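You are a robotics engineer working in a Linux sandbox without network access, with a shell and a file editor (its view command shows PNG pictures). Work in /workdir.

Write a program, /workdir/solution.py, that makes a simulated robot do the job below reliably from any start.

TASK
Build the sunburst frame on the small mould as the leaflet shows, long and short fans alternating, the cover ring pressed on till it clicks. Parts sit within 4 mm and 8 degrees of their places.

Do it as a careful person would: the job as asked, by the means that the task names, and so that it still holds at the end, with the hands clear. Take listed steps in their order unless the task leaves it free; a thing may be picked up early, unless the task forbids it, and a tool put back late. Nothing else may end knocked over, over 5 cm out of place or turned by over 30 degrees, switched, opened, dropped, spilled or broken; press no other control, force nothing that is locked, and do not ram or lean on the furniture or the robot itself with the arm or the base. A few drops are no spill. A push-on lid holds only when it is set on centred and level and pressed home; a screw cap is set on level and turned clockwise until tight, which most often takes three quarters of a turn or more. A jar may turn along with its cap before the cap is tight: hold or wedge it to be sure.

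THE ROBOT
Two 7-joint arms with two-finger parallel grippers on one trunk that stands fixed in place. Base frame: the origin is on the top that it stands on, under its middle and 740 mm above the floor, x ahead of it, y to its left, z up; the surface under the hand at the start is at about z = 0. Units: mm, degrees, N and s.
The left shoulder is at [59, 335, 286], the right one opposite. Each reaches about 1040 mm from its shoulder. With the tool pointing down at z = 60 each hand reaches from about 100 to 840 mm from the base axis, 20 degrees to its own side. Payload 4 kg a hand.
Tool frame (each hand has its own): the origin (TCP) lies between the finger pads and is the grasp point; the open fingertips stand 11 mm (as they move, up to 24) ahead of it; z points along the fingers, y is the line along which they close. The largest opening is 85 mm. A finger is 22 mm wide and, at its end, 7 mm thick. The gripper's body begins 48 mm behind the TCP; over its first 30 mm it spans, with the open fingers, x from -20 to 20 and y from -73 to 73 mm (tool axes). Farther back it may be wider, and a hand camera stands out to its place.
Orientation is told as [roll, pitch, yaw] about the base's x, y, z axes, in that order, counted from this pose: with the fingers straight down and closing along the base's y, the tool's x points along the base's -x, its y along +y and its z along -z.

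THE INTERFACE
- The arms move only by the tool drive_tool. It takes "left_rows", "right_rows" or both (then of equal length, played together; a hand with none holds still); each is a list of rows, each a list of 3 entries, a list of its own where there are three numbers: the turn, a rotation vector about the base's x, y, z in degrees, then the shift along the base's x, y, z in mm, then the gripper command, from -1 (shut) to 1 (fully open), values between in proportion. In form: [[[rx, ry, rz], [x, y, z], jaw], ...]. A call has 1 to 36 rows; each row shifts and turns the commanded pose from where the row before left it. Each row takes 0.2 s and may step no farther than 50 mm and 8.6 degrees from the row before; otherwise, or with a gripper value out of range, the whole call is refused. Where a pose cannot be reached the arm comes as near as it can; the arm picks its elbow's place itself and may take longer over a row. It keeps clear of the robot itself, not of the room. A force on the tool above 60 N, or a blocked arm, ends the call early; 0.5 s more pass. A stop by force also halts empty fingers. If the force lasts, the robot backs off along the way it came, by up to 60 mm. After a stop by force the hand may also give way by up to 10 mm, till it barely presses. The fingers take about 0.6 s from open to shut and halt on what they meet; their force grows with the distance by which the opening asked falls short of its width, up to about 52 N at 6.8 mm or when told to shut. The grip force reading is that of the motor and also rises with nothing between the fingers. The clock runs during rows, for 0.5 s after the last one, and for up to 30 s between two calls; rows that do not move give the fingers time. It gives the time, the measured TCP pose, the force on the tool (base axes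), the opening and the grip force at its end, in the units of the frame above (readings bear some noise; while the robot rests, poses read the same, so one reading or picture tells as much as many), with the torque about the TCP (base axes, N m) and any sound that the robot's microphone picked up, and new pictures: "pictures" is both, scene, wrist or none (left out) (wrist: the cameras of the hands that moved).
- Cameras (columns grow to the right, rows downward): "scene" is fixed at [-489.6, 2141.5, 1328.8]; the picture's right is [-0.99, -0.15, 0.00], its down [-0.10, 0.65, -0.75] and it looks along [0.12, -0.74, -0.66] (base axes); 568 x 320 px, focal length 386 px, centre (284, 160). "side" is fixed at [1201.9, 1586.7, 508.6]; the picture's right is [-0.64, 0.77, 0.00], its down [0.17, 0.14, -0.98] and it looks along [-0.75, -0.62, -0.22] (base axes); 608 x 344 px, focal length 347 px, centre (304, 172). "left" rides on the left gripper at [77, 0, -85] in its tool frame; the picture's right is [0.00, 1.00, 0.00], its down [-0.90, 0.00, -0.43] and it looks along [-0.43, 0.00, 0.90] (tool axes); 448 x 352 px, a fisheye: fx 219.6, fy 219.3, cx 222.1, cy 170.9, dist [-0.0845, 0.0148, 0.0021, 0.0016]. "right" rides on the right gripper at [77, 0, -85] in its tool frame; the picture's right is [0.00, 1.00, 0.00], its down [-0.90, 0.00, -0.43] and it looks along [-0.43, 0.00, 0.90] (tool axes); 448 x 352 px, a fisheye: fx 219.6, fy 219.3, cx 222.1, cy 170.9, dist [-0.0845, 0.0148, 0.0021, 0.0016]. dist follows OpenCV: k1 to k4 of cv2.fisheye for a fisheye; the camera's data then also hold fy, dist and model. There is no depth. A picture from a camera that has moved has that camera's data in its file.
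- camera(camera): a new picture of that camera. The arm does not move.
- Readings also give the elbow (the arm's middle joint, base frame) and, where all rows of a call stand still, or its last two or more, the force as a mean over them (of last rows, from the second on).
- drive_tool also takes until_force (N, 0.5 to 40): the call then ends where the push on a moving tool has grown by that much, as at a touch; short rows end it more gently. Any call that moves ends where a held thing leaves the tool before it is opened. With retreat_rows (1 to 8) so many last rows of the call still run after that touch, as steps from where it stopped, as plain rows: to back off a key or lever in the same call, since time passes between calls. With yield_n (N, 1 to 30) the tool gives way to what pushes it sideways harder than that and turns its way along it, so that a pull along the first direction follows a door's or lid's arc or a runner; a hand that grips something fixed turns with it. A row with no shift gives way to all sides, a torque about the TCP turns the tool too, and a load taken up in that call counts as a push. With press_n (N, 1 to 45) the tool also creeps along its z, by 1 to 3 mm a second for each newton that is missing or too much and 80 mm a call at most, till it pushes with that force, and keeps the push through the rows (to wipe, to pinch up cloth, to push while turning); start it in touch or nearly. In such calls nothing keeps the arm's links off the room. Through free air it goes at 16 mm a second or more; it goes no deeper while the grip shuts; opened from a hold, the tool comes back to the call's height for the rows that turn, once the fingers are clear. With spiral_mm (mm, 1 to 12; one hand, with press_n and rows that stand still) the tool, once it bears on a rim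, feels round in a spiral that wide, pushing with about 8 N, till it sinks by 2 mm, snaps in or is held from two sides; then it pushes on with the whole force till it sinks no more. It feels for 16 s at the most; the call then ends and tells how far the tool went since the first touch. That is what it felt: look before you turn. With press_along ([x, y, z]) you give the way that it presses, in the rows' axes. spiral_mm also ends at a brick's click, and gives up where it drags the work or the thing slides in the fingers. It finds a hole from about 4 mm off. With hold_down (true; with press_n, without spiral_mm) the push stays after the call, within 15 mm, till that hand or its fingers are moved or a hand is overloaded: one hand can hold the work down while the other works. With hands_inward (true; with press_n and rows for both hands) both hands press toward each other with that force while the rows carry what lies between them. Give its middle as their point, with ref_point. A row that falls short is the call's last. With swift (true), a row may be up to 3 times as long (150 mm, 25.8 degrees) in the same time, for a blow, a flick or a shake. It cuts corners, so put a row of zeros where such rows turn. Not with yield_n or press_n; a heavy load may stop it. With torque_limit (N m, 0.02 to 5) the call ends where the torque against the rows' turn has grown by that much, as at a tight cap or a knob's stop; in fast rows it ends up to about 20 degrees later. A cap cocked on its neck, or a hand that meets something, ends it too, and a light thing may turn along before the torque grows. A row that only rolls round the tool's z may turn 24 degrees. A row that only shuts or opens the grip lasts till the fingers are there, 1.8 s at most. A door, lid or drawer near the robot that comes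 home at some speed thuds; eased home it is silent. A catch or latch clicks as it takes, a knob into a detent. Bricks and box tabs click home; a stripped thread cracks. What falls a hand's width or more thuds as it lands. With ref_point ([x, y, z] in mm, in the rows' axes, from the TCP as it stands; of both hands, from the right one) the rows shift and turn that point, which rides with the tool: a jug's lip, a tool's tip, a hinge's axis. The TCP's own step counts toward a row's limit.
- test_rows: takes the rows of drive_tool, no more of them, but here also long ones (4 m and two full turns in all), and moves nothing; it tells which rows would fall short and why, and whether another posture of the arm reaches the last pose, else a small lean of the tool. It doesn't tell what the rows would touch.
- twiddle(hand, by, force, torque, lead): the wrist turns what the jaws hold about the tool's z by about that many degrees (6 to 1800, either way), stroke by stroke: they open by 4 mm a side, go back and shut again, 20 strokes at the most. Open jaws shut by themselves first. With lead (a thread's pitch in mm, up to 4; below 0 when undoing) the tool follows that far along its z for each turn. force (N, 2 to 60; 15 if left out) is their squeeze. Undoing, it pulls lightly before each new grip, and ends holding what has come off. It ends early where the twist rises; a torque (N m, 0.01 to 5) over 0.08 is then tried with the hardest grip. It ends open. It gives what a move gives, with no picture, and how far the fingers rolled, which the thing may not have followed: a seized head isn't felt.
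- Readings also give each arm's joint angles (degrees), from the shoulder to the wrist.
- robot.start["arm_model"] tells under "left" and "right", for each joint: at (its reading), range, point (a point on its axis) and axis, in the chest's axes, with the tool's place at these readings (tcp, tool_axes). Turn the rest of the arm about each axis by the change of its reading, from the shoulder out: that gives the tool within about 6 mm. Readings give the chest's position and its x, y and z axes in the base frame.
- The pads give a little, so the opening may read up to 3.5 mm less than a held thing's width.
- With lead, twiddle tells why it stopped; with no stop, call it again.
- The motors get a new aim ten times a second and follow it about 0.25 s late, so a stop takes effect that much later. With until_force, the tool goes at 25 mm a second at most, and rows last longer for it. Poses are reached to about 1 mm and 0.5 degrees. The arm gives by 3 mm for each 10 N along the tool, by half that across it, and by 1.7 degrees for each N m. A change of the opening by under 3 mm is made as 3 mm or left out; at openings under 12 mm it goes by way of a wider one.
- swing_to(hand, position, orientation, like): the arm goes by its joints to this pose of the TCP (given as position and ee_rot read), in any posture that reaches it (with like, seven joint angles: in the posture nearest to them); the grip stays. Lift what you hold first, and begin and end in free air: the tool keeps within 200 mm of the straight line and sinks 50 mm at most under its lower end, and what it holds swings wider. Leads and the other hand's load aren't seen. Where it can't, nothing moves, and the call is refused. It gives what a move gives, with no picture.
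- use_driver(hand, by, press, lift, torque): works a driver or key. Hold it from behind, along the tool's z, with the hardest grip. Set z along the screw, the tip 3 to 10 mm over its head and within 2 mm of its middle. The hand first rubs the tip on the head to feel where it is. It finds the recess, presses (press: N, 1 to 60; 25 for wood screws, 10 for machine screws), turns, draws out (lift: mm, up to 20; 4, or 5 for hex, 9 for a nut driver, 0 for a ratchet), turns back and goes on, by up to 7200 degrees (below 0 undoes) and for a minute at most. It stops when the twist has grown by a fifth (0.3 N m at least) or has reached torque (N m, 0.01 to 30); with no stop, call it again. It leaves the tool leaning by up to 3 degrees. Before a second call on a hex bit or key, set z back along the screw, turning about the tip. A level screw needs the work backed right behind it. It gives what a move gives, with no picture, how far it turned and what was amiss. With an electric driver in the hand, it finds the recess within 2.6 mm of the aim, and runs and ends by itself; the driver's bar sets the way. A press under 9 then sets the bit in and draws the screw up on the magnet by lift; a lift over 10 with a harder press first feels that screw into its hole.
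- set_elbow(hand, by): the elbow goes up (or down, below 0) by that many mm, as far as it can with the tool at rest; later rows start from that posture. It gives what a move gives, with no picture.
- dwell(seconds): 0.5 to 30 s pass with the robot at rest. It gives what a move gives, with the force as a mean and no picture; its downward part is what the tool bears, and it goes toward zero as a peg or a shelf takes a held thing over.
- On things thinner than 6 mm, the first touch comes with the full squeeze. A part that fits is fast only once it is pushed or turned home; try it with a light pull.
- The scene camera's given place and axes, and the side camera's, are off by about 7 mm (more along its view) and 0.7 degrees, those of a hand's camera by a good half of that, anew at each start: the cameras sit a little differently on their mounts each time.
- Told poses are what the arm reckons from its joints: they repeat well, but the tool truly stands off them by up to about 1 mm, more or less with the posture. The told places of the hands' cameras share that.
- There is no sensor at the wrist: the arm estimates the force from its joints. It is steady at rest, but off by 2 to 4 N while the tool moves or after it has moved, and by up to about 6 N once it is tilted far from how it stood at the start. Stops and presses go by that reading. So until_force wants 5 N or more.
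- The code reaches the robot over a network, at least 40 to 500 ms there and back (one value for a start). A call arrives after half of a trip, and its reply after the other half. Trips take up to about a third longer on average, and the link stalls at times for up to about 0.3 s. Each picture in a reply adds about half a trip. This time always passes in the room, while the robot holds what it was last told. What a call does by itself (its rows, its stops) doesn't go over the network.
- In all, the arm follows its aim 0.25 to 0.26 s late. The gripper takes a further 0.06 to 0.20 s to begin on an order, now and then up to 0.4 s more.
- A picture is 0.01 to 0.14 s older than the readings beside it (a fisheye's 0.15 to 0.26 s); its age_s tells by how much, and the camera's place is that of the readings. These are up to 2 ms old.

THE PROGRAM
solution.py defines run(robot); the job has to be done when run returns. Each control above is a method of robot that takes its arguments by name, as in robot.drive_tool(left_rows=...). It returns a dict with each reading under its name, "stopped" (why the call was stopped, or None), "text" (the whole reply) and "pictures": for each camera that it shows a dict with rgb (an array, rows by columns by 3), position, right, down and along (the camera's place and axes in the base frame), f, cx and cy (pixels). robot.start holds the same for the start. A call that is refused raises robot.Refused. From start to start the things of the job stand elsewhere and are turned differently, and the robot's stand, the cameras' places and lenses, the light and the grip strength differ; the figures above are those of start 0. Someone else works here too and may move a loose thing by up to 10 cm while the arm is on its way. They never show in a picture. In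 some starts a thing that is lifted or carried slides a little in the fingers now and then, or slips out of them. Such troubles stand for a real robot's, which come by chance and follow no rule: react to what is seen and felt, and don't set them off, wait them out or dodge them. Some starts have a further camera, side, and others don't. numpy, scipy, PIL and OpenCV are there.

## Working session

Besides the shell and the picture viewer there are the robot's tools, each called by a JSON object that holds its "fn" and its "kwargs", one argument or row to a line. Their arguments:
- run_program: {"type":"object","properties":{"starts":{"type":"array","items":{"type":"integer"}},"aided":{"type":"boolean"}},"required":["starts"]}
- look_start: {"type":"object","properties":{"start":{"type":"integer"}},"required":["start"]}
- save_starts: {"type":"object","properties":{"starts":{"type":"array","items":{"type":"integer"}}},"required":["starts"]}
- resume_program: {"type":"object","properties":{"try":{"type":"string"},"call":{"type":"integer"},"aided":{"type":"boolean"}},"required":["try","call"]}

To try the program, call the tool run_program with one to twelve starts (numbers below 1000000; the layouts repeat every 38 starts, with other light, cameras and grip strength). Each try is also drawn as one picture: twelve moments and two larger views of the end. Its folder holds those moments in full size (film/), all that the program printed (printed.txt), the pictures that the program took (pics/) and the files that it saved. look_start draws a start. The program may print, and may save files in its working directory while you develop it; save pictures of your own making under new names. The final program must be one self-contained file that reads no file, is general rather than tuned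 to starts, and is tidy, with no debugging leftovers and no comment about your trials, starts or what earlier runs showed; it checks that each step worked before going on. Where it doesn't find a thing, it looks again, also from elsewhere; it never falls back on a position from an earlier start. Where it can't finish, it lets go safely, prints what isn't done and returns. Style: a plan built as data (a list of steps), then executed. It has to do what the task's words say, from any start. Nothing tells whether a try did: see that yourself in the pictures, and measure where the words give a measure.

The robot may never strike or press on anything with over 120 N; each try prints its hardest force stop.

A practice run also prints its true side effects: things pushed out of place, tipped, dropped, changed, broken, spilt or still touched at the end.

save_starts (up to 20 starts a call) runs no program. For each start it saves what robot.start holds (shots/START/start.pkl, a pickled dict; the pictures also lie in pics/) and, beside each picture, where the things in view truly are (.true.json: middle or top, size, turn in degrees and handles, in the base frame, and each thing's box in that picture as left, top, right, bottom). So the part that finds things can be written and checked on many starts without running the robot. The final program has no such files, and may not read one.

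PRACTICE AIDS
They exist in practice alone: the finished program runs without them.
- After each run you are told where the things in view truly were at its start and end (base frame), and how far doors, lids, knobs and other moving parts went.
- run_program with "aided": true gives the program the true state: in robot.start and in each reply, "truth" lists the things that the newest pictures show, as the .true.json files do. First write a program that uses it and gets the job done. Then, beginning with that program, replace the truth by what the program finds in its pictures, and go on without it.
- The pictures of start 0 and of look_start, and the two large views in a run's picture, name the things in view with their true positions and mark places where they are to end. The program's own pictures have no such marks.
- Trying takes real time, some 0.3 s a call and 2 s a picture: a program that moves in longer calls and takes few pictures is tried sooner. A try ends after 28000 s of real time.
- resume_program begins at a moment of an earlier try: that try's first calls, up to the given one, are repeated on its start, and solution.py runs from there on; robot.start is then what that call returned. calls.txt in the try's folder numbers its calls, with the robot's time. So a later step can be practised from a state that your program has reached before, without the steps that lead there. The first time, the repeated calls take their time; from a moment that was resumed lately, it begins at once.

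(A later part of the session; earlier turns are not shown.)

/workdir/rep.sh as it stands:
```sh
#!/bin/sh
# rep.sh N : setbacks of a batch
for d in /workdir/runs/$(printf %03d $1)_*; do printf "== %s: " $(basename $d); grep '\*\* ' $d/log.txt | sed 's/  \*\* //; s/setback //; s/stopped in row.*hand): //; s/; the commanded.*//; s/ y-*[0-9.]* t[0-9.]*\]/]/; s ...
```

{"fn": "run_program", "kwargs": {
  "starts": [189,193,332,412,413,414,415,416,417,422,425,428]
}}

```text
start 189: the program ran to its end; ended at 760 s after 398 calls; force stops 0; side effects: none; picture: runs/029_start189/film.png
truly, at the start (base frame, mm): outer hoop middle [528.0, -342.0, 15.0], turned 90.0 degrees; slotted ring middle [528.0, -342.0, 18.0], turned 90.0 degrees; long ray fan middle [727.0, 216.0, 22.0], turned 90.0 degrees; long ray fan middle [685.0, 216.0, 22.0], turned 90.0 degrees; long ray fan middle [643.0, 216.0, 22.0], turned 90.0 degrees; long ray fan middle [601.0, 216.0, 22.0], turned 90.0 degrees; long ray fan middle [559.0, 216.0, 22.0], turned 90.0 degrees; long ray fan middle [517.0, 216.0, 22.0], turned 90.0 degrees; long ray fan middle [475.0, 216.0, 22.0], turned 90.0 degrees; long ray fan middle [433.0, 216.0, 22.0], turned 90.0 degrees; short ray fan middle [727.0, 346.0, 22.0], turned 90.0 degrees; short ray fan middle [685.0, 346.0, 22.0], turned 90.0 degrees; short ray fan middle [643.0, 346.0, 22.0], turned 90.0 degrees; short ray fan middle [601.0, 346.0, 22.0], turned 90.0 degrees; short ray fan middle [559.0, 346.0, 22.0], turned 90.0 degrees; short ray fan middle [517.0, 346.0, 22.0], turned 90.0 degrees
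truly, at the end (base frame, mm): outer hoop middle [557.0, -20.0, 60.0], turned 90.0 degrees; slotted ring middle [557.0, -20.0, 66.0], turned 90.0 degrees; long ray fan middle [487.0, -91.0, 68.0], turned -135.0 degrees; long ray fan middle [457.0, -20.0, 68.0], turned -179.0 degrees; long ray fan middle [485.0, 51.0, 68.0], turned 135.0 degrees; long ray fan middle [556.0, 81.0, 68.0], turned 90.0 degrees; long ray fan middle [558.0, -120.0, 68.0], turned -89.0 degrees; long ray fan middle [629.0, -91.0, 68.0], turned -44.0 degrees; long ray fan middle [658.0, -19.0, 68.0], turned 2.0 degrees; long ray fan middle [628.0, 52.0, 68.0], turned 45.0 degrees; short ray fan middle [641.0, -53.0, 68.0], turned -21.0 degrees; short ray fan middle [593.0, -103.0, 68.0], turned -66.0 degrees; short ray fan middle [474.0, 15.0, 68.0], turned 157.0 degrees; short ray fan middle [522.0, 64.0, 68.0], turned 112.0 degrees; short ray fan middle [474.0, -54.0, 68.0], turned -158.0 degrees; short ray fan middle [641.0, 16.0, 68.0], turned 24.0 degrees
The sunburst frame is built.

start 193: the program ran to its end; ended at 750 s after 399 calls; force stops 0; side effects: none; picture: runs/029_start193/film.png
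truly, at the start (base frame, mm): outer hoop middle [528.0, -292.0, 15.0], turned 90.0 degrees; slotted ring middle [528.0, -292.0, 18.0], turned 90.0 degrees; long ray fan middle [727.0, 266.0, 22.0], turned 90.0 degrees; long ray fan middle [685.0, 266.0, 22.0], turned 90.0 degrees; long ray fan middle [643.0, 266.0, 22.0], turned 90.0 degrees; long ray fan middle [601.0, 266.0, 22.0], turned 90.0 degrees; long ray fan middle [559.0, 266.0, 22.0], turned 90.0 degrees; long ray fan middle [517.0, 266.0, 22.0], turned 90.0 degrees; long ray fan middle [475.0, 266.0, 22.0], turned 90.0 degrees; long ray fan middle [433.0, 266.0, 22.0], turned 90.0 degrees; short ray fan middle [727.0, 396.0, 22.0], turned 90.0 degrees; short ray fan middle [685.0, 396.0, 22.0], turned 90.0 degrees; short ray fan middle [643.0, 396.0, 22.0], turned 90.0 degrees; short ray fan middle [601.0, 396.0, 22.0], turned 90.0 degrees; short ray fan middle [559.0, 396.0, 22.0], turned 90.0 degrees; short ray fan middle [517.0, 396.0, 22.0], turned 90.0 degrees
truly, at the end (base frame, mm): outer hoop middle [556.0, 31.0, 60.0], turned 90.0 degrees; slotted ring middle [555.0, 32.0, 66.0], turned 91.0 degrees; long ray fan middle [483.0, -40.0, 68.0], turned -136.0 degrees; long ray fan middle [456.0, 31.0, 68.0], turned -180.0 degrees; long ray fan middle [484.0, 102.0, 68.0], turned 135.0 degrees; long ray fan middle [555.0, 132.0, 68.0], turned 90.0 degrees; long ray fan middle [556.0, -69.0, 68.0], turned -89.0 degrees; long ray fan middle [657.0, 32.0, 68.0], turned 0.0 degrees; long ray fan middle [627.0, -39.0, 68.0], turned -45.0 degrees; long ray fan middle [626.0, 103.0, 68.0], turned 45.0 degrees; short ray fan middle [589.0, 116.0, 68.0], turned 68.0 degrees; short ray fan middle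 [591.0, -52.0, 68.0], turned -66.0 degrees; short ray fan middle [472.0, 66.0, 68.0], turned 157.0 degrees; short ray fan middle [520.0, 116.0, 68.0], turned 111.0 degrees; short ray fan middle [472.0, -3.0, 68.0], turned -157.0 degrees; short ray fan middle [638.0, -2.0, 68.0], turned -22.0 degrees
The sunburst frame is built.

start 332: the program ran to its end; ended at 877 s after 470 calls; force stops 0; side effects: none; picture: runs/029_start332/film.png
truly, at the start (base frame, mm): outer hoop middle [686.0, -222.0, 15.0], turned 135.0 degrees; slotted ring middle [686.0, -222.0, 18.0], turned 135.0 degrees; long ray fan middle [432.0, 313.0, 22.0], turned 135.0 degrees; long ray fan middle [403.0, 283.0, 22.0], turned 135.0 degrees; long ray fan middle [373.0, 253.0, 22.0], turned 135.0 degrees; long ray fan middle [343.0, 224.0, 22.0], turned 135.0 degrees; long ray fan middle [314.0, 194.0, 22.0], turned 135.0 degrees; long ray fan middle [284.0, 164.0, 22.0], turned 135.0 degrees; long ray fan middle [254.0, 135.0, 22.0], turned 135.0 degrees; long ray fan middle [225.0, 105.0, 22.0], turned 135.0 degrees; short ray fan middle [340.0, 405.0, 22.0], turned 135.0 degrees; short ray fan middle [311.0, 375.0, 22.0], turned 135.0 degrees; short ray fan middle [281.0, 345.0, 22.0], turned 135.0 degrees; short ray fan middle [251.0, 316.0, 22.0], turned 135.0 degrees; short ray fan middle [222.0, 286.0, 22.0], turned 135.0 degrees; short ray fan middle [192.0, 256.0, 22.0], turned 135.0 degrees
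truly, at the end (base frame, mm): outer hoop middle [478.0, 24.0, 60.0], turned 135.0 degrees; slotted ring middle [476.0, 26.0, 66.0], turned 134.0 degrees; long ray fan middle [377.0, 26.0, 68.0], turned -179.0 degrees; long ray fan middle [406.0, 97.0, 68.0], turned 136.0 degrees; long ray fan middle [405.0, -47.0, 68.0], turned -133.0 degrees; long ray fan middle [476.0, -77.0, 68.0], turned -89.0 degrees; long ray fan middle [548.0, -47.0, 68.0], turned -45.0 degrees; long ray fan middle [577.0, 24.0, 68.0], turned -1.0 degrees; long ray fan middle [476.0, 126.0, 68.0], turned 91.0 degrees; long ray fan middle [548.0, 96.0, 68.0], turned 45.0 degrees; short ray fan middle [392.0, -10.0, 68.0], turned -156.0 degrees; short ray fan middle [392.0, 60.0, 68.0], turned 159.0 degrees; short ray fan middle [440.0, -60.0, 68.0], turned -112.0 degrees; short ray fan middle [511.0, -59.0, 68.0], turned -67.0 degrees; short ray fan middle [559.0, -10.0, 68.0], turned -24.0 degrees; short ray fan middle [511.0, 109.0, 68.0], turned 68.0 degrees
The sunburst frame is built.

start 412: the program ran to its end; ended at 723 s after 407 calls; force stops 0; side effects: none; picture: runs/029_start412/film.png
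truly, at the start (base frame, mm): outer hoop middle [528.0, -342.0, 15.0], turned 90.0 degrees; slotted ring middle [528.0, -342.0, 18.0], turned 90.0 degrees; long ray fan middle [727.0, 216.0, 22.0], turned 90.0 degrees; long ray fan middle [685.0, 216.0, 22.0], turned 90.0 degrees; long ray fan middle [643.0, 216.0, 22.0], turned 90.0 degrees; long ray fan middle [601.0, 216.0, 22.0], turned 90.0 degrees; long ray fan middle [559.0, 216.0, 22.0], turned 90.0 degrees; long ray fan middle [517.0, 216.0, 22.0], turned 90.0 degrees; long ray fan middle [475.0, 216.0, 22.0], turned 90.0 degrees; long ray fan middle [433.0, 216.0, 22.0], turned 90.0 degrees; short ray fan middle [727.0, 346.0, 22.0], turned 90.0 degrees; short ray fan middle [685.0, 346.0, 22.0], turned 90.0 degrees; short ray fan middle [643.0, 346.0, 22.0], turned 90.0 degrees; short ray fan middle [601.0, 346.0, 22.0], turned 90.0 degrees; short ray fan middle [559.0, 346.0, 22.0], turned 90.0 degrees; short ray fan middle [517.0, 346.0, 22.0], turned 90.0 degrees
truly, at the end (base frame, mm): outer hoop middle [556.0, -22.0, 60.0], turned 90.0 degrees; slotted ring middle [555.0, -21.0, 66.0], turned 90.0 degrees; long ray fan middle [483.0, -93.0, 68.0], turned -134.0 degrees; long ray fan middle [455.0, -21.0, 68.0], turned 180.0 degrees; long ray fan middle [484.0, 51.0, 68.0], turned 134.0 degrees; long ray fan middle [555.0, 81.0, 68.0], turned 89.0 degrees; long ray fan middle [556.0, -120.0, 68.0], turned -89.0 degrees; long ray fan middle [627.0, -93.0, 68.0], turned -46.0 degrees; long ray fan middle [657.0, -21.0, 68.0], turned -1.0 degrees; long ray fan middle [626.0, 51.0, 68.0], turned 45.0 degrees; short ray fan middle [590.0, 63.0, 68.0], turned 66.0 degrees; short ray fan middle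 [641.0, -56.0, 68.0], turned -22.0 degrees; short ray fan middle [591.0, -106.0, 68.0], turned -67.0 degrees; short ray fan middle [519.0, 63.0, 68.0], turned 113.0 degrees; short ray fan middle [638.0, 14.0, 68.0], turned 23.0 degrees; short ray fan middle [471.0, -56.0, 68.0], turned -157.0 degrees
The sunburst frame is built.

start 413: the program ran to its end; ended at 839 s after 442 calls; force stops 0; side effects: none; picture: runs/029_start413/film.png
truly, at the start (base frame, mm): outer hoop middle [428.0, -392.0, 15.0], turned 90.0 degrees; slotted ring middle [428.0, -392.0, 18.0], turned 90.0 degrees; long ray fan middle [627.0, 165.0, 22.0], turned 90.0 degrees; long ray fan middle [585.0, 165.0, 22.0], turned 90.0 degrees; long ray fan middle [543.0, 165.0, 22.0], turned 90.0 degrees; long ray fan middle [501.0, 165.0, 22.0], turned 90.0 degrees; long ray fan middle [459.0, 165.0, 22.0], turned 90.0 degrees; long ray fan middle [417.0, 165.0, 22.0], turned 90.0 degrees; long ray fan middle [375.0, 165.0, 22.0], turned 90.0 degrees; long ray fan middle [333.0, 165.0, 22.0], turned 90.0 degrees; short ray fan middle [627.0, 296.0, 22.0], turned 90.0 degrees; short ray fan middle [585.0, 296.0, 22.0], turned 90.0 degrees; short ray fan middle [543.0, 296.0, 22.0], turned 90.0 degrees; short ray fan middle [501.0, 295.0, 22.0], turned 90.0 degrees; short ray fan middle [459.0, 295.0, 22.0], turned 90.0 degrees; short ray fan middle [417.0, 295.0, 22.0], turned 90.0 degrees
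truly, at the end (base frame, mm): outer hoop middle [457.0, -71.0, 60.0], turned 90.0 degrees; slotted ring middle [456.0, -69.0, 66.0], turned 90.0 degrees; long ray fan middle [385.0, 2.0, 68.0], turned 135.0 degrees; long ray fan middle [354.0, -70.0, 68.0], turned -179.0 degrees; long ray fan middle [456.0, 32.0, 68.0], turned 90.0 degrees; long ray fan middle [385.0, -141.0, 68.0], turned -134.0 degrees; long ray fan middle [529.0, -141.0, 68.0], turned -45.0 degrees; long ray fan middle [457.0, -171.0, 68.0], turned -90.0 degrees; long ray fan middle [558.0, -70.0, 68.0], turned -1.0 degrees; long ray fan middle [528.0, 2.0, 68.0], turned 44.0 degrees; short ray fan middle [421.0, 14.0, 68.0], turned 113.0 degrees; short ray fan middle [372.0, -35.0, 68.0], turned 159.0 degrees; short ray fan middle [492.0, -155.0, 68.0], turned -68.0 degrees; short ray fan middle [372.0, -105.0, 68.0], turned -156.0 degrees; short ray fan middle [540.0, -105.0, 68.0], turned -24.0 degrees; short ray fan middle [421.0, -155.0, 68.0], turned -111.0 degrees
The sunburst frame is built.

start 414: the program ran to its end; ended at 840 s after 424 calls; force stops 0; side effects: none; picture: runs/029_start414/film.png
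truly, at the start (base frame, mm): outer hoop middle [528.0, -342.0, 15.0], turned 90.0 degrees; slotted ring middle [528.0, -342.0, 18.0], turned 90.0 degrees; long ray fan middle [727.0, 216.0, 22.0], turned 90.0 degrees; long ray fan middle [685.0, 216.0, 22.0], turned 90.0 degrees; long ray fan middle [643.0, 216.0, 22.0], turned 90.0 degrees; long ray fan middle [601.0, 216.0, 22.0], turned 90.0 degrees; long ray fan middle [559.0, 216.0, 22.0], turned 90.0 degrees; long ray fan middle [517.0, 216.0, 22.0], turned 90.0 degrees; long ray fan middle [475.0, 216.0, 22.0], turned 90.0 degrees; long ray fan middle [433.0, 216.0, 22.0], turned 90.0 degrees; short ray fan middle [727.0, 346.0, 22.0], turned 90.0 degrees; short ray fan middle [685.0, 346.0, 22.0], turned 90.0 degrees; short ray fan middle [643.0, 346.0, 22.0], turned 90.0 degrees; short ray fan middle [601.0, 346.0, 22.0], turned 90.0 degrees; short ray fan middle [559.0, 346.0, 22.0], turned 90.0 degrees; short ray fan middle [517.0, 346.0, 22.0], turned 90.0 degrees
truly, at the end (base frame, mm): outer hoop middle [557.0, -20.0, 60.0], turned 90.0 degrees; slotted ring middle [555.0, -18.0, 66.0], turned 91.0 degrees; long ray fan middle [454.0, -18.0, 68.0], turned 179.0 degrees; long ray fan middle [484.0, 52.0, 68.0], turned 134.0 degrees; long ray fan middle [555.0, 82.0, 68.0], turned 89.0 degrees; long ray fan middle [484.0, -90.0, 68.0], turned -136.0 degrees; long ray fan middle [556.0, -119.0, 68.0], turned -90.0 degrees; long ray fan middle [627.0, -89.0, 68.0], turned -45.0 degrees; long ray fan middle [656.0, -17.0, 68.0], turned 0.0 degrees; long ray fan middle [626.0, 53.0, 68.0], turned 44.0 degrees; short ray fan middle [520.0, 66.0, 68.0], turned 111.0 degrees; short ray fan middle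 [471.0, 16.0, 68.0], turned 156.0 degrees; short ray fan middle [638.0, 17.0, 68.0], turned 22.0 degrees; short ray fan middle [472.0, -53.0, 68.0], turned -159.0 degrees; short ray fan middle [591.0, -101.0, 68.0], turned -67.0 degrees; short ray fan middle [521.0, -101.0, 68.0], turned -114.0 degrees
The sunburst frame is built.

start 415: the program ran to its end; ended at 828 s after 404 calls; force stops 0; side effects: none; picture: runs/029_start415/film.png
truly, at the start (base frame, mm): outer hoop middle [528.0, -242.0, 15.0], turned 90.0 degrees; slotted ring middle [528.0, -242.0, 18.0], turned 90.0 degrees; long ray fan middle [727.0, 316.0, 22.0], turned 90.0 degrees; long ray fan middle [685.0, 316.0, 22.0], turned 90.0 degrees; long ray fan middle [643.0, 316.0, 22.0], turned 90.0 degrees; long ray fan middle [601.0, 316.0, 22.0], turned 90.0 degrees; long ray fan middle [559.0, 316.0, 22.0], turned 90.0 degrees; long ray fan middle [517.0, 316.0, 22.0], turned 90.0 degrees; long ray fan middle [475.0, 316.0, 22.0], turned 90.0 degrees; long ray fan middle [433.0, 316.0, 22.0], turned 90.0 degrees; short ray fan middle [727.0, 446.0, 22.0], turned 90.0 degrees; short ray fan middle [685.0, 446.0, 22.0], turned 90.0 degrees; short ray fan middle [643.0, 446.0, 22.0], turned 90.0 degrees; short ray fan middle [601.0, 446.0, 22.0], turned 90.0 degrees; short ray fan middle [559.0, 446.0, 22.0], turned 90.0 degrees; short ray fan middle [517.0, 446.0, 22.0], turned 90.0 degrees
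truly, at the end (base frame, mm): outer hoop middle [556.0, 81.0, 60.0], turned 90.0 degrees; slotted ring middle [555.0, 82.0, 66.0], turned 91.0 degrees; long ray fan middle [555.0, -19.0, 68.0], turned -91.0 degrees; long ray fan middle [484.0, 11.0, 68.0], turned -136.0 degrees; long ray fan middle [454.0, 81.0, 68.0], turned -180.0 degrees; long ray fan middle [484.0, 152.0, 68.0], turned 135.0 degrees; long ray fan middle [555.0, 182.0, 68.0], turned 89.0 degrees; long ray fan middle [626.0, 12.0, 68.0], turned -45.0 degrees; long ray fan middle [655.0, 82.0, 68.0], turned 0.0 degrees; long ray fan middle [626.0, 154.0, 68.0], turned 46.0 degrees; short ray fan middle [638.0, 117.0, 68.0], turned 23.0 degrees; short ray fan middle [640.0, 47.0, 68.0], turned -22.0 degrees; short ray fan middle [470.0, 116.0, 68.0], turned 158.0 degrees; short ray fan middle [519.0, 165.0, 68.0], turned 113.0 degrees; short ray fan middle [470.0, 47.0, 68.0], turned -158.0 degrees; short ray fan middle [589.0, 165.0, 68.0], turned 68.0 degrees
The sunburst frame is built.

start 416: the program ran to its end; ended at 911 s after 466 calls; force stops 0; side effects: none; picture: runs/029_start416/film.png
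truly, at the start (base frame, mm): outer hoop middle [528.0, -342.0, 15.0], turned 90.0 degrees; slotted ring middle [528.0, -342.0, 18.0], turned 90.0 degrees; long ray fan middle [727.0, 216.0, 22.0], turned 90.0 degrees; long ray fan middle [685.0, 216.0, 22.0], turned 90.0 degrees; long ray fan middle [643.0, 216.0, 22.0], turned 90.0 degrees; long ray fan middle [601.0, 216.0, 22.0], turned 90.0 degrees; long ray fan middle [559.0, 216.0, 22.0], turned 90.0 degrees; long ray fan middle [517.0, 216.0, 22.0], turned 90.0 degrees; long ray fan middle [475.0, 216.0, 22.0], turned 90.0 degrees; long ray fan middle [433.0, 216.0, 22.0], turned 90.0 degrees; short ray fan middle [727.0, 346.0, 22.0], turned 90.0 degrees; short ray fan middle [685.0, 346.0, 22.0], turned 90.0 degrees; short ray fan middle [643.0, 346.0, 22.0], turned 90.0 degrees; short ray fan middle [601.0, 346.0, 22.0], turned 90.0 degrees; short ray fan middle [559.0, 346.0, 22.0], turned 90.0 degrees; short ray fan middle [517.0, 346.0, 22.0], turned 90.0 degrees
truly, at the end (base frame, mm): outer hoop middle [556.0, -20.0, 60.0], turned 90.0 degrees; slotted ring middle [555.0, -20.0, 66.0], turned 88.0 degrees; long ray fan middle [454.0, -19.0, 68.0], turned -179.0 degrees; long ray fan middle [484.0, 51.0, 68.0], turned 136.0 degrees; long ray fan middle [555.0, 81.0, 68.0], turned 91.0 degrees; long ray fan middle [482.0, -92.0, 68.0], turned -134.0 degrees; long ray fan middle [554.0, -123.0, 68.0], turned -89.0 degrees; long ray fan middle [627.0, 51.0, 68.0], turned 46.0 degrees; long ray fan middle [626.0, -94.0, 68.0], turned -44.0 degrees; long ray fan middle [656.0, -23.0, 68.0], turned -1.0 degrees; short ray fan middle [592.0, 63.0, 68.0], turned 67.0 degrees; short ray fan middle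 [641.0, 13.0, 68.0], turned 22.0 degrees; short ray fan middle [521.0, 64.0, 68.0], turned 113.0 degrees; short ray fan middle [470.0, -54.0, 68.0], turned -157.0 degrees; short ray fan middle [472.0, 15.0, 68.0], turned 158.0 degrees; short ray fan middle [518.0, -105.0, 68.0], turned -112.0 degrees
The sunburst frame is built.

start 417: the program ran to its end; ended at 690 s after 396 calls; force stops 0; side effects: none; picture: runs/029_start417/film.png
truly, at the start (base frame, mm): outer hoop middle [528.0, -342.0, 15.0], turned 90.0 degrees; slotted ring middle [528.0, -342.0, 18.0], turned 90.0 degrees; long ray fan middle [727.0, 216.0, 22.0], turned 90.0 degrees; long ray fan middle [685.0, 216.0, 22.0], turned 90.0 degrees; long ray fan middle [643.0, 216.0, 22.0], turned 90.0 degrees; long ray fan middle [601.0, 216.0, 22.0], turned 90.0 degrees; long ray fan middle [559.0, 216.0, 22.0], turned 90.0 degrees; long ray fan middle [517.0, 216.0, 22.0], turned 90.0 degrees; long ray fan middle [475.0, 216.0, 22.0], turned 90.0 degrees; long ray fan middle [433.0, 216.0, 22.0], turned 90.0 degrees; short ray fan middle [727.0, 346.0, 22.0], turned 90.0 degrees; short ray fan middle [685.0, 346.0, 22.0], turned 90.0 degrees; short ray fan middle [643.0, 346.0, 22.0], turned 90.0 degrees; short ray fan middle [601.0, 346.0, 22.0], turned 90.0 degrees; short ray fan middle [559.0, 346.0, 22.0], turned 90.0 degrees; short ray fan middle [517.0, 346.0, 22.0], turned 90.0 degrees
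truly, at the end (base frame, mm): outer hoop middle [556.0, -20.0, 60.0], turned 90.0 degrees; slotted ring middle [555.0, -19.0, 66.0], turned 90.0 degrees; long ray fan middle [484.0, -91.0, 68.0], turned -134.0 degrees; long ray fan middle [455.0, -20.0, 68.0], turned -179.0 degrees; long ray fan middle [484.0, 51.0, 68.0], turned 136.0 degrees; long ray fan middle [555.0, 81.0, 68.0], turned 90.0 degrees; long ray fan middle [555.0, -119.0, 68.0], turned -91.0 degrees; long ray fan middle [626.0, -89.0, 68.0], turned -44.0 degrees; long ray fan middle [655.0, -18.0, 68.0], turned 0.0 degrees; long ray fan middle [625.0, 53.0, 68.0], turned 46.0 degrees; short ray fan middle [520.0, 66.0, 68.0], turned 112.0 degrees; short ray fan middle [589.0, 65.0, 68.0], turned 68.0 degrees; short ray fan middle [472.0, 16.0, 68.0], turned 157.0 degrees; short ray fan middle [638.0, 16.0, 68.0], turned 23.0 degrees; short ray fan middle [590.0, -102.0, 68.0], turned -67.0 degrees; short ray fan middle [472.0, -52.0, 68.0], turned -159.0 degrees
The sunburst frame is built.

start 422: the program ran to its end; ended at 734 s after 420 calls; force stops 0; side effects: none; picture: runs/029_start422/film.png
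truly, at the start (base frame, mm): outer hoop middle [528.0, -342.0, 15.0], turned 90.0 degrees; slotted ring middle [528.0, -342.0, 18.0], turned 90.0 degrees; long ray fan middle [727.0, 215.0, 22.0], turned 90.0 degrees; long ray fan middle [685.0, 215.0, 22.0], turned 90.0 degrees; long ray fan middle [643.0, 215.0, 22.0], turned 90.0 degrees; long ray fan middle [601.0, 215.0, 22.0], turned 90.0 degrees; long ray fan middle [559.0, 215.0, 22.0], turned 90.0 degrees; long ray fan middle [517.0, 215.0, 22.0], turned 90.0 degrees; long ray fan middle [475.0, 215.0, 22.0], turned 90.0 degrees; long ray fan middle [433.0, 215.0, 22.0], turned 90.0 degrees; short ray fan middle [727.0, 345.0, 22.0], turned 90.0 degrees; short ray fan middle [685.0, 345.0, 22.0], turned 90.0 degrees; short ray fan middle [643.0, 345.0, 22.0], turned 90.0 degrees; short ray fan middle [601.0, 345.0, 22.0], turned 90.0 degrees; short ray fan middle [559.0, 345.0, 22.0], turned 90.0 degrees; short ray fan middle [517.0, 345.0, 22.0], turned 90.0 degrees
truly, at the end (base frame, mm): outer hoop middle [555.0, -19.0, 60.0], turned 90.0 degrees; slotted ring middle [556.0, -19.0, 66.0], turned 91.0 degrees; long ray fan middle [485.0, -90.0, 68.0], turned -135.0 degrees; long ray fan middle [456.0, -19.0, 68.0], turned 180.0 degrees; long ray fan middle [485.0, 52.0, 68.0], turned 135.0 degrees; long ray fan middle [556.0, 81.0, 68.0], turned 90.0 degrees; long ray fan middle [556.0, -120.0, 68.0], turned -91.0 degrees; long ray fan middle [626.0, 53.0, 68.0], turned 45.0 degrees; long ray fan middle [628.0, -90.0, 68.0], turned -45.0 degrees; long ray fan middle [656.0, -18.0, 68.0], turned 0.0 degrees; short ray fan middle [521.0, 65.0, 68.0], turned 112.0 degrees; short ray fan middle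 [472.0, 16.0, 68.0], turned 157.0 degrees; short ray fan middle [639.0, -52.0, 68.0], turned -22.0 degrees; short ray fan middle [473.0, -54.0, 68.0], turned -158.0 degrees; short ray fan middle [639.0, 17.0, 68.0], turned 23.0 degrees; short ray fan middle [523.0, -102.0, 68.0], turned -111.0 degrees
The sunburst frame is built.

start 425: the program ran to its end; ended at 733 s after 427 calls; force stops 0; side effects: none; picture: runs/029_start425/film.png
truly, at the start (base frame, mm): outer hoop middle [528.0, -342.0, 15.0], turned 90.0 degrees; slotted ring middle [528.0, -342.0, 18.0], turned 90.0 degrees; long ray fan middle [727.0, 216.0, 22.0], turned 90.0 degrees; long ray fan middle [685.0, 216.0, 22.0], turned 90.0 degrees; long ray fan middle [643.0, 216.0, 22.0], turned 90.0 degrees; long ray fan middle [601.0, 216.0, 22.0], turned 90.0 degrees; long ray fan middle [559.0, 216.0, 22.0], turned 90.0 degrees; long ray fan middle [517.0, 216.0, 22.0], turned 90.0 degrees; long ray fan middle [475.0, 216.0, 22.0], turned 90.0 degrees; long ray fan middle [433.0, 216.0, 22.0], turned 90.0 degrees; short ray fan middle [727.0, 346.0, 22.0], turned 90.0 degrees; short ray fan middle [685.0, 346.0, 22.0], turned 90.0 degrees; short ray fan middle [643.0, 346.0, 22.0], turned 90.0 degrees; short ray fan middle [601.0, 346.0, 22.0], turned 90.0 degrees; short ray fan middle [559.0, 346.0, 22.0], turned 90.0 degrees; short ray fan middle [517.0, 346.0, 22.0], turned 90.0 degrees
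truly, at the end (base frame, mm): outer hoop middle [556.0, -20.0, 60.0], turned 90.0 degrees; slotted ring middle [556.0, -19.0, 66.0], turned 90.0 degrees; long ray fan middle [454.0, -20.0, 68.0], turned -178.0 degrees; long ray fan middle [485.0, 51.0, 68.0], turned 137.0 degrees; long ray fan middle [555.0, 81.0, 68.0], turned 91.0 degrees; long ray fan middle [484.0, -92.0, 68.0], turned -134.0 degrees; long ray fan middle [556.0, -120.0, 68.0], turned -90.0 degrees; long ray fan middle [628.0, -91.0, 68.0], turned -46.0 degrees; long ray fan middle [657.0, -20.0, 68.0], turned -2.0 degrees; long ray fan middle [627.0, 52.0, 68.0], turned 45.0 degrees; short ray fan middle [641.0, 16.0, 68.0], turned 21.0 degrees; short ray fan middle [641.0, -54.0, 68.0], turned -22.0 degrees; short ray fan middle [520.0, 65.0, 68.0], turned 115.0 degrees; short ray fan middle [591.0, -104.0, 68.0], turned -68.0 degrees; short ray fan middle [472.0, 15.0, 68.0], turned 158.0 degrees; short ray fan middle [521.0, -104.0, 68.0], turned -112.0 degrees
The sunburst frame is built.

start 428: the program ran to its end; ended at 795 s after 419 calls; force stops 0; side effects: none; picture: runs/029_start428/film.png
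truly, at the start (base frame, mm): outer hoop middle [478.0, -342.0, 15.0], turned 90.0 degrees; slotted ring middle [478.0, -342.0, 18.0], turned 90.0 degrees; long ray fan middle [677.0, 216.0, 22.0], turned 90.0 degrees; long ray fan middle [635.0, 216.0, 22.0], turned 90.0 degrees; long ray fan middle [593.0, 216.0, 22.0], turned 90.0 degrees; long ray fan middle [551.0, 216.0, 22.0], turned 90.0 degrees; long ray fan middle [509.0, 216.0, 22.0], turned 90.0 degrees; long ray fan middle [467.0, 216.0, 22.0], turned 90.0 degrees; long ray fan middle [425.0, 216.0, 22.0], turned 90.0 degrees; long ray fan middle [383.0, 216.0, 22.0], turned 90.0 degrees; short ray fan middle [677.0, 346.0, 22.0], turned 90.0 degrees; short ray fan middle [635.0, 346.0, 22.0], turned 90.0 degrees; short ray fan middle [593.0, 346.0, 22.0], turned 90.0 degrees; short ray fan middle [551.0, 346.0, 22.0], turned 90.0 degrees; short ray fan middle [509.0, 346.0, 22.0], turned 90.0 degrees; short ray fan middle [467.0, 346.0, 22.0], turned 90.0 degrees
truly, at the end (base frame, mm): outer hoop middle [507.0, -20.0, 60.0], turned 90.0 degrees; slotted ring middle [506.0, -18.0, 66.0], turned 91.0 degrees; long ray fan middle [506.0, -120.0, 68.0], turned -90.0 degrees; long ray fan middle [434.0, -90.0, 68.0], turned -135.0 degrees; long ray fan middle [405.0, -19.0, 68.0], turned -179.0 degrees; long ray fan middle [434.0, 52.0, 68.0], turned 136.0 degrees; long ray fan middle [505.0, 82.0, 68.0], turned 91.0 degrees; long ray fan middle [577.0, -91.0, 68.0], turned -46.0 degrees; long ray fan middle [606.0, -19.0, 68.0], turned -1.0 degrees; long ray fan middle [577.0, 52.0, 68.0], turned 44.0 degrees; short ray fan middle [471.0, 64.0, 68.0], turned 113.0 degrees; short ray fan middle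 [422.0, 16.0, 68.0], turned 158.0 degrees; short ray fan middle [471.0, -103.0, 68.0], turned -112.0 degrees; short ray fan middle [422.0, -54.0, 68.0], turned -156.0 degrees; short ray fan middle [541.0, -103.0, 68.0], turned -68.0 degrees; short ray fan middle [590.0, 16.0, 68.0], turned 21.0 degrees
The sunburst frame is built.
```

```bash
cd /workdir; ./rep.sh 29 | grep -v '^$'; python3 t25.py 29; for s in 189 193 332; do grep -h '^take hoop' runs/029_start$s/log.txt; done; grep -n -B12 -A3 'setback' runs/029_start416/log.txt | grep -v 'camera {' | cut -c1-210 | head -80
```

```text
== 029_start189: 
== 029_start193: 
== 029_start332: 
== 029_start412: slotted ring was not where it had been seen;
== 029_start413: fingers did not get around short;
== 029_start414: slotted ring was not where it had been seen;
== 029_start415: 
== 029_start416: fans have shifted;long was not where it had been seen;
== 029_start417: 
== 029_start422: 
== 029_start425: 
== 029_start428: 
take hoop [527.2 -340.2 9.9 y0.0 t0.0] [42.3 -102.1 25.5 y22.5 t0.0] None
take hoop [527.6 -290.4 10.1 y0.0 t0.0] [42.3 -102.1 25.5 y22.5 t0.0] None
take hoop [684.5 -222.5 9.7 y0.0 t0.0] [42.3 -102.1 25.5 y22.5 t0.0] None
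582-   measure sits long fan [552.0 -68.9 67.6 y-89.1 t0.0] d [ 1.5  2.6 -0.4] [0.  0.  2.8] sup 0.94 0.00 0.91 0.86
583-   measure sits long fan [587.7 9.2 68.4 y46.1 t0.0] d [0.8 2.4 0.4] [0. 0. 3.] sup 0.88 0.80 0.00 0.85
584-   measure sits short fan [513.6 -3.7 67.8 y158.0 t0.0] d [-1.2  1.7 -0.2] [0.  0.  2.4] sup 0.00 0.86 0.78 0.91
585-   measure sits short fan [570.0 -65.9 67.8 y-66.5 t0.0] d [ 1.4  2.1 -0.2] [0.  0.  2.9] sup 0.88 0.00 0.88 0.77
586-   measure sits short fan [572.8 19.2 67.5 y66.6 t0.0] d [ 0.2  0.5 -0.5] [0. 0. 1.] sup 0.86 0.91 0.83 0.00
587-   measure sits long fan [509.6 -19.8 68.3 y-179.1 t0.0] d [-1.2  1.9  0.3] [0.  0.  2.8] sup 0.00 0.86 0.94 0.91
588-   measure sits long fan [584.9 -56.4 67.6 y-43.8 t0.0] d [ 1.   2.4 -0.4] [0.  0.  3.1] sup 0.91 0.00 0.87 0.94
589-   measure sits short fan [511.9 -38.5 67.7 y-157.4 t0.0] d [-0.4  2.2 -0.3] [0. 0. 2.] sup 0.00 0.88 0.78 0.83
590-   measure sits short fan [596.8 -41.7 67.9 y-22.3 t0.0] d [ 2.   1.6 -0.1] [0.  0.  2.1] sup 0.86 0.91 0.00 0.88
591-   measure sits long fan [556.4 24.5 67.3 y91.7 t0.0] d [ 1.2  2.3 -0.7] [0.  0.  3.6] sup 0.89 0.94 0.86 0.00
592-note_strays long fan [553.67586968 -22.05177332  57.        ]
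593-   detect long fan 0.92[600.6 -24.3 68.3 y1.4 t0.0] 0.42[594.2 -44.1 70.5 y-150.4 t15.2] 0.44[603.7 -34.5 33.6 y108.7 t28.8] 0.43[566.6 -62.4 86.8 y164.9 t20.4]
594:  ** setback fans have shifted
595-find long fan 12
596-  #363 t701 l n36 [655.7, 6.3, 183.2] [0.0, 0.0, 1.5] Fz -0.1 op 23.6  
597-  #364 t702 l n1 [655.7, 6.3, 183.0] [0.0, 0.0, 1.6] Fz -0.1 op 23.6  
--
627-   measure find long fan [517.3 172.6 20.6 y90.7 t0.0] d [ 0.8 -0.4 -0.3] [ 0.   0.  -0.7] sup 0.47 0.35
628-comb long fan 12 [516.60815567 228.20942901  20.62582148]
629-  #384 t739 l n17 [541.5, 278.5, 199.7] [0.2, -0.1, 179.9] Fz -0.9 op 85.1  
631-  #386 t742 l n6 [542.1, 177.4, 199.9] [0.0, -0.1, 179.9] Fz 0.7 op 85.1  
633-  #388 t744 l n6 [466.3, 228.3, 199.7] [0.0, -0.1, 180.0] Fz 0.0 op 85.1  
635-   measure sits long fan [599.1 -21.9 66.1 y-3.0 t0.0] d [ 0.1  0.7 -1.9] [ 0.   0.  -1.1] sup 0.31 0.08 0.00
636-  !! not seated long fan 12
637-note_strays long fan [516.60815567 228.20942901  20.62582148]
638-   detect long fan 0.88[516.0 190.3 33.0 y89.2 t11.2] 0.41[411.4 235.5 11.0 y1.9 t5.8]
639:  ** setback the long fan was not where it had been seen
640-  !! find Setback('the long fan was not where it had been seen')
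641-find long fan 12
642-  #390 t757 l n15 [517.1, 296.7, 120.2] [0.1, 0.1, 89.3] Fz 1.2 op 23.9  
```

```bash
cd /workdir && sed -n '555,690p' runs/029_start416/log.txt | grep -v 'camera {' | cut -c1-200; grep -h 'track slotted' runs/029_start416/log.txt | sed -E 's/.*\[([0-9.]+ [-0-9.]+) 57.0 y([-0-9.]+).*/\2/' | tr '\n' ' '
```

```text
  #351 t666 l n4 [587.9, 54.5, 102.7] [-0.2, -0.2, 66.7] Fz -0.9 op 18.6  
check short fan 15
  #352 t667 l n2 [587.9, 54.3, 127.5] [0.0, 0.0, 66.7] Fz -0.3 op 18.6  
  #353 t669 l n4 [587.7, 55.8, 162.2] [0.1, 0.2, 66.7] Fz -0.5 op 60.4  
   measure track slotted ring [554.1 -22.2 57.0 y88.0 t0.0] d [-0.3 -0.1  0. ] [ 0.   0.  -0.1] sup 0.97
   measure sits short fan [571.6 19.4 68.0 y65.7 t0.0] d [-0.2  1.4  0. ] [0.  0.  0.1] sup 0.86
inspect
  #355 t672 l n10 [637.6, -8.8, 181.7] [0.0, 0.1, 9.1] Fz -1.4 op 85.1  
   measure track slotted ring [554.0 -22.0 57.0 y88.1 t0.0] d [0.2 0.1 0. ] [0. 0. 0.] sup 0.98
  #357 t676 l n14 [541.3, 61.3, 182.5] [-0.1, -0.2, 98.8] Fz 0.1 op 85.1  
   measure track slotted ring [554.1 -22.1 57.0 y88.0 t0.0] d [-0.1 -0.1  0. ] [ 0.   0.  -0.1] sup 0.97
  #359 t680 l n14 [470.5, -35.1, 181.5] [0.0, 0.0, -170.8] Fz 1.2 op 85.1  
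   measure track slotted ring [553.6 -21.7 57.0 y88.1 t0.0] d [0.4 0.5 0. ] [0.  0.  0.1] sup 0.99
  #361 t684 l n14 [567.2, -105.8, 182.2] [-0.1, 0.1, -81.2] Fz 0.0 op 85.1  
   measure track slotted ring [553.7 -22.1 57.0 y88.1 t0.0] d [-0.3 -0.1  0. ] [0. 0. 0.] sup 0.97
   measure sits long fan [519.8 -53.0 68.1 y-134.2 t0.0] d [0.6 2.1 0.1] [0.  0.  2.7] sup 0.00 0.88 0.94 0.91
   measure sits long fan [600.6 -24.1 68.3 y1.3 t0.0] d [1.6 2.6 0.3] [0.  0.  3.2] sup 0.89 0.96 0.00 0.88
  !! not seated long fan 12
   measure sits short fan [538.4 20.7 67.7 y113.4 t0.0] d [ 0.1  1.5 -0.3] [0.  0.  2.8] sup 0.86 0.77 0.83 0.00
   measure sits short fan [534.6 -64.1 67.5 y-111.8 t0.0] d [ 0.9  2.1 -0.5] [0.  0.  2.6] sup 0.91 0.00 0.91 0.86
   measure sits short fan [597.2 -5.3 68.2 y21.5 t0.0] d [1.3 1.1 0.2] [0.  0.  0.9] sup 0.80 0.96 0.00 0.91
   measure sits long fan [523.9 11.5 68.0 y135.9 t0.0] d [-0.5  1.6  0. ] [0.  0.  2.8] sup 0.85 0.87 0.86 0.00
   measure sits long fan [552.0 -68.9 67.6 y-89.1 t0.0] d [ 1.5  2.6 -0.4] [0.  0.  2.8] sup 0.94 0.00 0.91 0.86
   measure sits long fan [587.7 9.2 68.4 y46.1 t0.0] d [0.8 2.4 0.4] [0. 0. 3.] sup 0.88 0.80 0.00 0.85
   measure sits short fan [513.6 -3.7 67.8 y158.0 t0.0] d [-1.2  1.7 -0.2] [0.  0.  2.4] sup 0.00 0.86 0.78 0.91
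   measure sits short fan [570.0 -65.9 67.8 y-66.5 t0.0] d [ 1.4  2.1 -0.2] [0.  0.  2.9] sup 0.88 0.00 0.88 0.77
   measure sits short fan [572.8 19.2 67.5 y66.6 t0.0] d [ 0.2  0.5 -0.5] [0. 0. 1.] sup 0.86 0.91 0.83 0.00
   measure sits long fan [509.6 -19.8 68.3 y-179.1 t0.0] d [-1.2  1.9  0.3] [0.  0.  2.8] sup 0.00 0.86 0.94 0.91
   measure sits long fan [584.9 -56.4 67.6 y-43.8 t0.0] d [ 1.   2.4 -0.4] [0.  0.  3.1] sup 0.91 0.00 0.87 0.94
   measure sits short fan [511.9 -38.5 67.7 y-157.4 t0.0] d [-0.4  2.2 -0.3] [0. 0. 2.] sup 0.00 0.88 0.78 0.83
   measure sits short fan [596.8 -41.7 67.9 y-22.3 t0.0] d [ 2.   1.6 -0.1] [0.  0.  2.1] sup 0.86 0.91 0.00 0.88
   measure sits long fan [556.4 24.5 67.3 y91.7 t0.0] d [ 1.2  2.3 -0.7] [0.  0.  3.6] sup 0.89 0.94 0.86 0.00
note_strays long fan [553.67586968 -22.05177332  57.        ]
   detect long fan 0.92[600.6 -24.3 68.3 y1.4 t0.0] 0.42[594.2 -44.1 70.5 y-150.4 t15.2] 0.44[603.7 -34.5 33.6 y108.7 t28.8] 0.43[566.6 -62.4 86.8 y164.9 t20.4]
  ** setback fans have shifted
find long fan 12
  #363 t701 l n36 [655.7, 6.3, 183.2] [0.0, 0.0, 1.5] Fz -0.1 op 23.6  
  #364 t702 l n1 [655.7, 6.3, 183.0] [0.0, 0.0, 1.6] Fz -0.1 op 23.6  
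   detect long fan 0.85[612.6 -30.2 27.1 y1.3 t0.0] 0.41[688.7 -52.9 5.5 y-118.1 t0.0] 0.52[690.1 -31.3 7.4 y-107.0 t0.0] 0.49[564.0 -165.2 9.9 y19.1 t0.0] 0.41[656.8 -111.3 19.2 y71.4 t0.0] 0.45[638.
   measure far long fan [601.1 -24.5 66.0 y1.3 t0.0] d [ 0.4 -0.3 -2.3] [ 0.   0.  -0.1] sup 0.93
  #366 t705 l n5 [632.5, -32.8, 183.6] [0.0, 0.0, 1.6] Fz 0.6 op 23.6  
  #368 t707 l n6 [678.3, 51.0, 183.5] [0.0, 0.0, 1.6] Fz 0.0 op 23.6  
   detect long fan 0.86[600.8 -23.8 68.0 y0.9 t0.0] 0.48[649.7 -107.5 30.3 y71.1 t14.1]
  #370 t712 l n7 [643.7, -23.5, 119.7] [0.0, 0.0, 1.1] Fz -0.3 op 18.6  
   measure find long fan [601.0 -24.1 67.7 y1.1 t0.0] d [ 0.1 -0.2 -0.3] [0.  0.  0.2] sup 0.96 0.71 0.86 0.90
take long fan [601.0 -24.1 67.7 y1.1 t0.0] [42.5 0.0 15.2 y180.0 t0.0] 6
  #372 t714 l n2 [643.4, -23.5, 117.9] [0.0, 0.0, 1.1] Fz -0.7 op 18.6  
  #373 t717 l n9 until_force=8 [643.5, -23.1, 84.5] [0.0, 0.0, 1.1] Fz -0.1 op 18.6  
  #374 t718 l n2 [643.5, -23.0, 84.7] [0.0, 0.0, 1.1] Fz 0.3 op 12.2  
  #375 t720 l n4 [643.4, -23.3, 96.6] [0.0, 0.0, 1.1] Fz 0.7 op 12.2  
lay_on_rack long fan 6 [42.5 0.0 17.0 y-180.0 t0.0]
lay_down long fan [516.8 201.6 38.3 y-89.7 t0.0]
  #376 t724 l n17 [516.7, 200.8, 68.1] [0.0, -0.1, 90.0] Fz -0.5 op 11.0  
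  #377 t727 l n10 until_force=6 [517.4, 200.6, 35.0] [-0.1, -0.4, 90.0] Fz 3.8 op 12.2  
  #378 t728 l n2 [517.1, 201.0, 33.8] [0.0, 0.1, 90.4] Fz 0.3 op 18.6  
  #379 t730 l n4 [517.2, 200.8, 54.0] [-0.1, 0.1, 90.4] Fz -0.3 op 18.6  
find long fan 12
  #380 t732 l n7 [516.4, 264.4, 136.5] [0.1, 0.1, 90.3] Fz 0.3 op 23.9  
   detect long fan 0.97[516.5 191.4 5.4 y89.5 t0.0] 0.41[410.5 236.1 14.8 y0.4 t0.0] 0.44[410.5 217.5 12.9 y-0.4 t0.0] 0.45[412.8 292.7 18.3 y-1.0 t0.0] 0.47[477.7 391.6 11.2 y-67.9 t0.0]
   measure far long fan [517.6 171.9 21.0 y91.5 t0.0] d [12.8  0.5 -0.3] [0.  0.  1.2] sup 0.56
  #382 t735 l n6 [516.3, 214.3, 71.1] [0.1, 0.1, 91.5] Fz 0.0 op 23.9  
   measure find long fan [517.3 172.6 20.6 y90.7 t0.0] d [ 0.8 -0.4 -0.3] [ 0.   0.  -0.7] sup 0.47 0.35
comb long fan 12 [516.60815567 228.20942901  20.62582148]
  #384 t739 l n17 [541.5, 278.5, 199.7] [0.2, -0.1, 179.9] Fz -0.9 op 85.1  
  #386 t742 l n6 [542.1, 177.4, 199.9] [0.0, -0.1, 179.9] Fz 0.7 op 85.1  
  #388 t744 l n6 [466.3, 228.3, 199.7] [0.0, -0.1, 180.0] Fz 0.0 op 85.1  
   measure sits long fan [599.1 -21.9 66.1 y-3.0 t0.0] d [ 0.1  0.7 -1.9] [ 0.   0.  -1.1] sup 0.31 0.08 0.00
  !! not seated long fan 12
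note_strays long fan [516.60815567 228.20942901  20.62582148]
   detect long fan 0.88[516.0 190.3 33.0 y89.2 t11.2] 0.41[411.4 235.5 11.0 y1.9 t5.8]
  ** setback the long fan was not where it had been seen
  !! find Setback('the long fan was not where it had been seen')
find long fan 12
  #390 t757 l n15 [517.1, 296.7, 120.2] [0.1, 0.1, 89.3] Fz 1.2 op 23.9  
   detect long fan 0.97[516.9 187.5 13.0 y89.5 t0.0] 0.44[412.9 294.6 17.0 y-0.9 t0.0] 0.43[411.8 236.5 14.5 y-2.7 t0.0] 0.43[411.2 218.0 13.6 y-1.3 t0.0]
   measure far long fan [516.9 187.5 12.9 y89.5 t0.0] d [-3.8 -0.5  7.5] [ 0.  0. -0.] sup 0.97
  #392 t759 l n5 [577.6, 296.1, 120.1] [0.1, 0.1, 89.4] Fz 0.0 op 23.9  
  #394 t762 l n7 [457.4, 297.7, 121.1] [0.0, 0.1, 89.4] Fz 0.4 op 23.9  
   detect long fan 0.97[516.9 190.5 34.1 y89.5 t11.7]
  #396 t768 l n7 [517.1, 235.0, 77.2] [0.1, 11.6, 89.4] Fz 0.2 op 18.6  
   measure find long fan [516.9 190.5 34.0 y89.5 t11.6] d [0. 0. 0.] [ 0.1 -0.1  0. ] sup 0.97 0.88 0.97 0.95
take long fan [516.9 190.5 34.0 y89.5 t11.6] [42.5 0.0 15.2 y180.0 t0.0] 4
  #398 t769 l n2 [517.1, 235.1, 75.4] [0.1, 11.6, 89.4] Fz 0.8 op 18.6  
  #399 t772 l n9 until_force=8 [517.2, 235.0, 43.8] [0.0, 11.6, 89.5] Fz 4.5 op 18.6  
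  #400 t774 l n2 [517.5, 235.3, 43.9] [-0.1, 11.8, 89.4] Fz 4.9 op 12.2  
  #401 t775 l n4 [517.1, 235.3, 53.9] [-0.1, 11.7, 89.4] Fz -0.9 op 12.2  
  #402 t777 l n7 [516.9, 231.1, 140.3] [-0.1, 0.0, 89.5] Fz -0.7 op 12.2  
lay_on_rack long fan 4 [41.9 0.0 18.8 y179.9 t0.2]
lay_down long fan [558.9 200.9 39.3 y-89.8 t0.2]
  #403 t780 l n7 [558.7, 200.6, 69.3] [-0.2, 0.0, 90.0] Fz 0.5 op 12.2  
  #404 t783 l n10 until_force=6 [559.6, 200.9, 40.4] [-0.2, 0.4, 90.4] Fz 0.3 op 12.2 stopped in row 10 (left hand): the force on the tool changed by as much as was asked; the comma 
  #405 t784 l n2 [559.5, 200.9, 40.4] [-0.2, 0.3, 90.4] Fz 0.4 op 19.4  
  #406 t785 l n4 [559.2, 200.7, 61.3] [-0.2, 0.4, 90.4] Fz -0.7 op 19.4  
find long fan 12
  #407 t787 l n6 [558.2, 263.9, 135.8] [-0.2, 0.0, 90.2] Fz -0.4 op 23.9  
   detect long fan 0.97[560.5 158.8 19.8 y90.5 t0.0]
   measure far long fan [560.6 158.8 19.7 y90.5 t0.0] d [-0.2 -1.2 -0.9] [0.  0.  0.2] sup 0.97
  #409 t790 l n6 [560.0, 201.5, 69.6] [0.2, -0.1, 90.7] Fz 0.2 op 23.9  
   measure find long fan [560.5 158.8 20.0 y90.5 t0.0] d [0.  0.1 0.3] [0. 0. 0.] sup 0.97 0.93
take long fan [560.5 158.8 20.0 y90.5 t0.0] [42.5 0.0 15.2 y180.0 t0.0] None
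  #411 t792 l n2 [560.0, 201.6, 67.7] [0.2, -0.1, 90.7] Fz -0.3 op 23.9  
  #412 t794 l n9 until_force=8 [560.6, 201.8, 35.6] [0.0, -0.2, 90.4] Fz -0.2 op 23.9  
  #413 t796 l n2 [560.4, 201.6, 35.7] [0.0, -0.2, 90.4] Fz 0.3 op 11.8  
  #414 t798 l n4 [560.5, 201.5, 47.7] [-0.1, -0.1, 90.4] Fz -1.0 op 11.8  
put long fan 12 [42.8 0.0 13.6 y179.9 t0.2]
  #415 t802 l n17 [641.2, -25.2, 111.7] [-0.1, -0.3, -2.0] Fz -0.1 op 11.8  
   measure track slotted ring [553.9 -21.9 57.0 y88.2 t0.0] d [ 0.1 -0.3  0. ] [0.  0.  0.1] sup 0.97
   measure in_hand long fan [599.8 -23.9 98.0 y-1.9 t0.0] d [ 1.3 -0.1 -0. ] [0.1 0.1 0. ] sup 0.73
  #417 t803 l n2 [642.5, -23.4, 109.9] [-0.1, -0.3, -0.9] Fz -0.4 op 11.8  
  #418 t806 l n11 until_force=6 [642.1, -23.3, 82.4] [-0.1, -0.3, -1.0] Fz 0.2 op 11.8  
  #419 t808 l n2 [642.2, -23.4, 82.9] [-0.1, -0.3, -1.0] Fz 0.3 op 18.6  
  #420 t809 l n4 [641.8, -24.2, 102.9] [-0.1, -0.3, -1.0] Fz -1.0 op 18.6  
check long fan 12
  #421 t811 l n2 [642.0, -23.0, 127.9] [-0.1, -0.3, -1.0] Fz 0.2 op 18.6  
  #422 t812 l n4 [639.3, -23.8, 162.2] [0.0, -0.2, -1.0] Fz -0.8 op 60.0  
90.1 90.1 90.0 90.0 90.0 90.1 90.3 90.2 90.6 90.5 90.5 90.4 90.0 90.0 89.9 90.0 89.9 89.9 89.8 89.9 89.9 89.8 90.2 90.1 90.1 90.2 90.0 90.0 88.0 88.0 88.1 88.1 88.0 88.1 88.0 88.1 88.1 88.2 88.3 88.2 88.3 88.3 88.3 90.1 88.3 88.3 88.3 88.3 
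```

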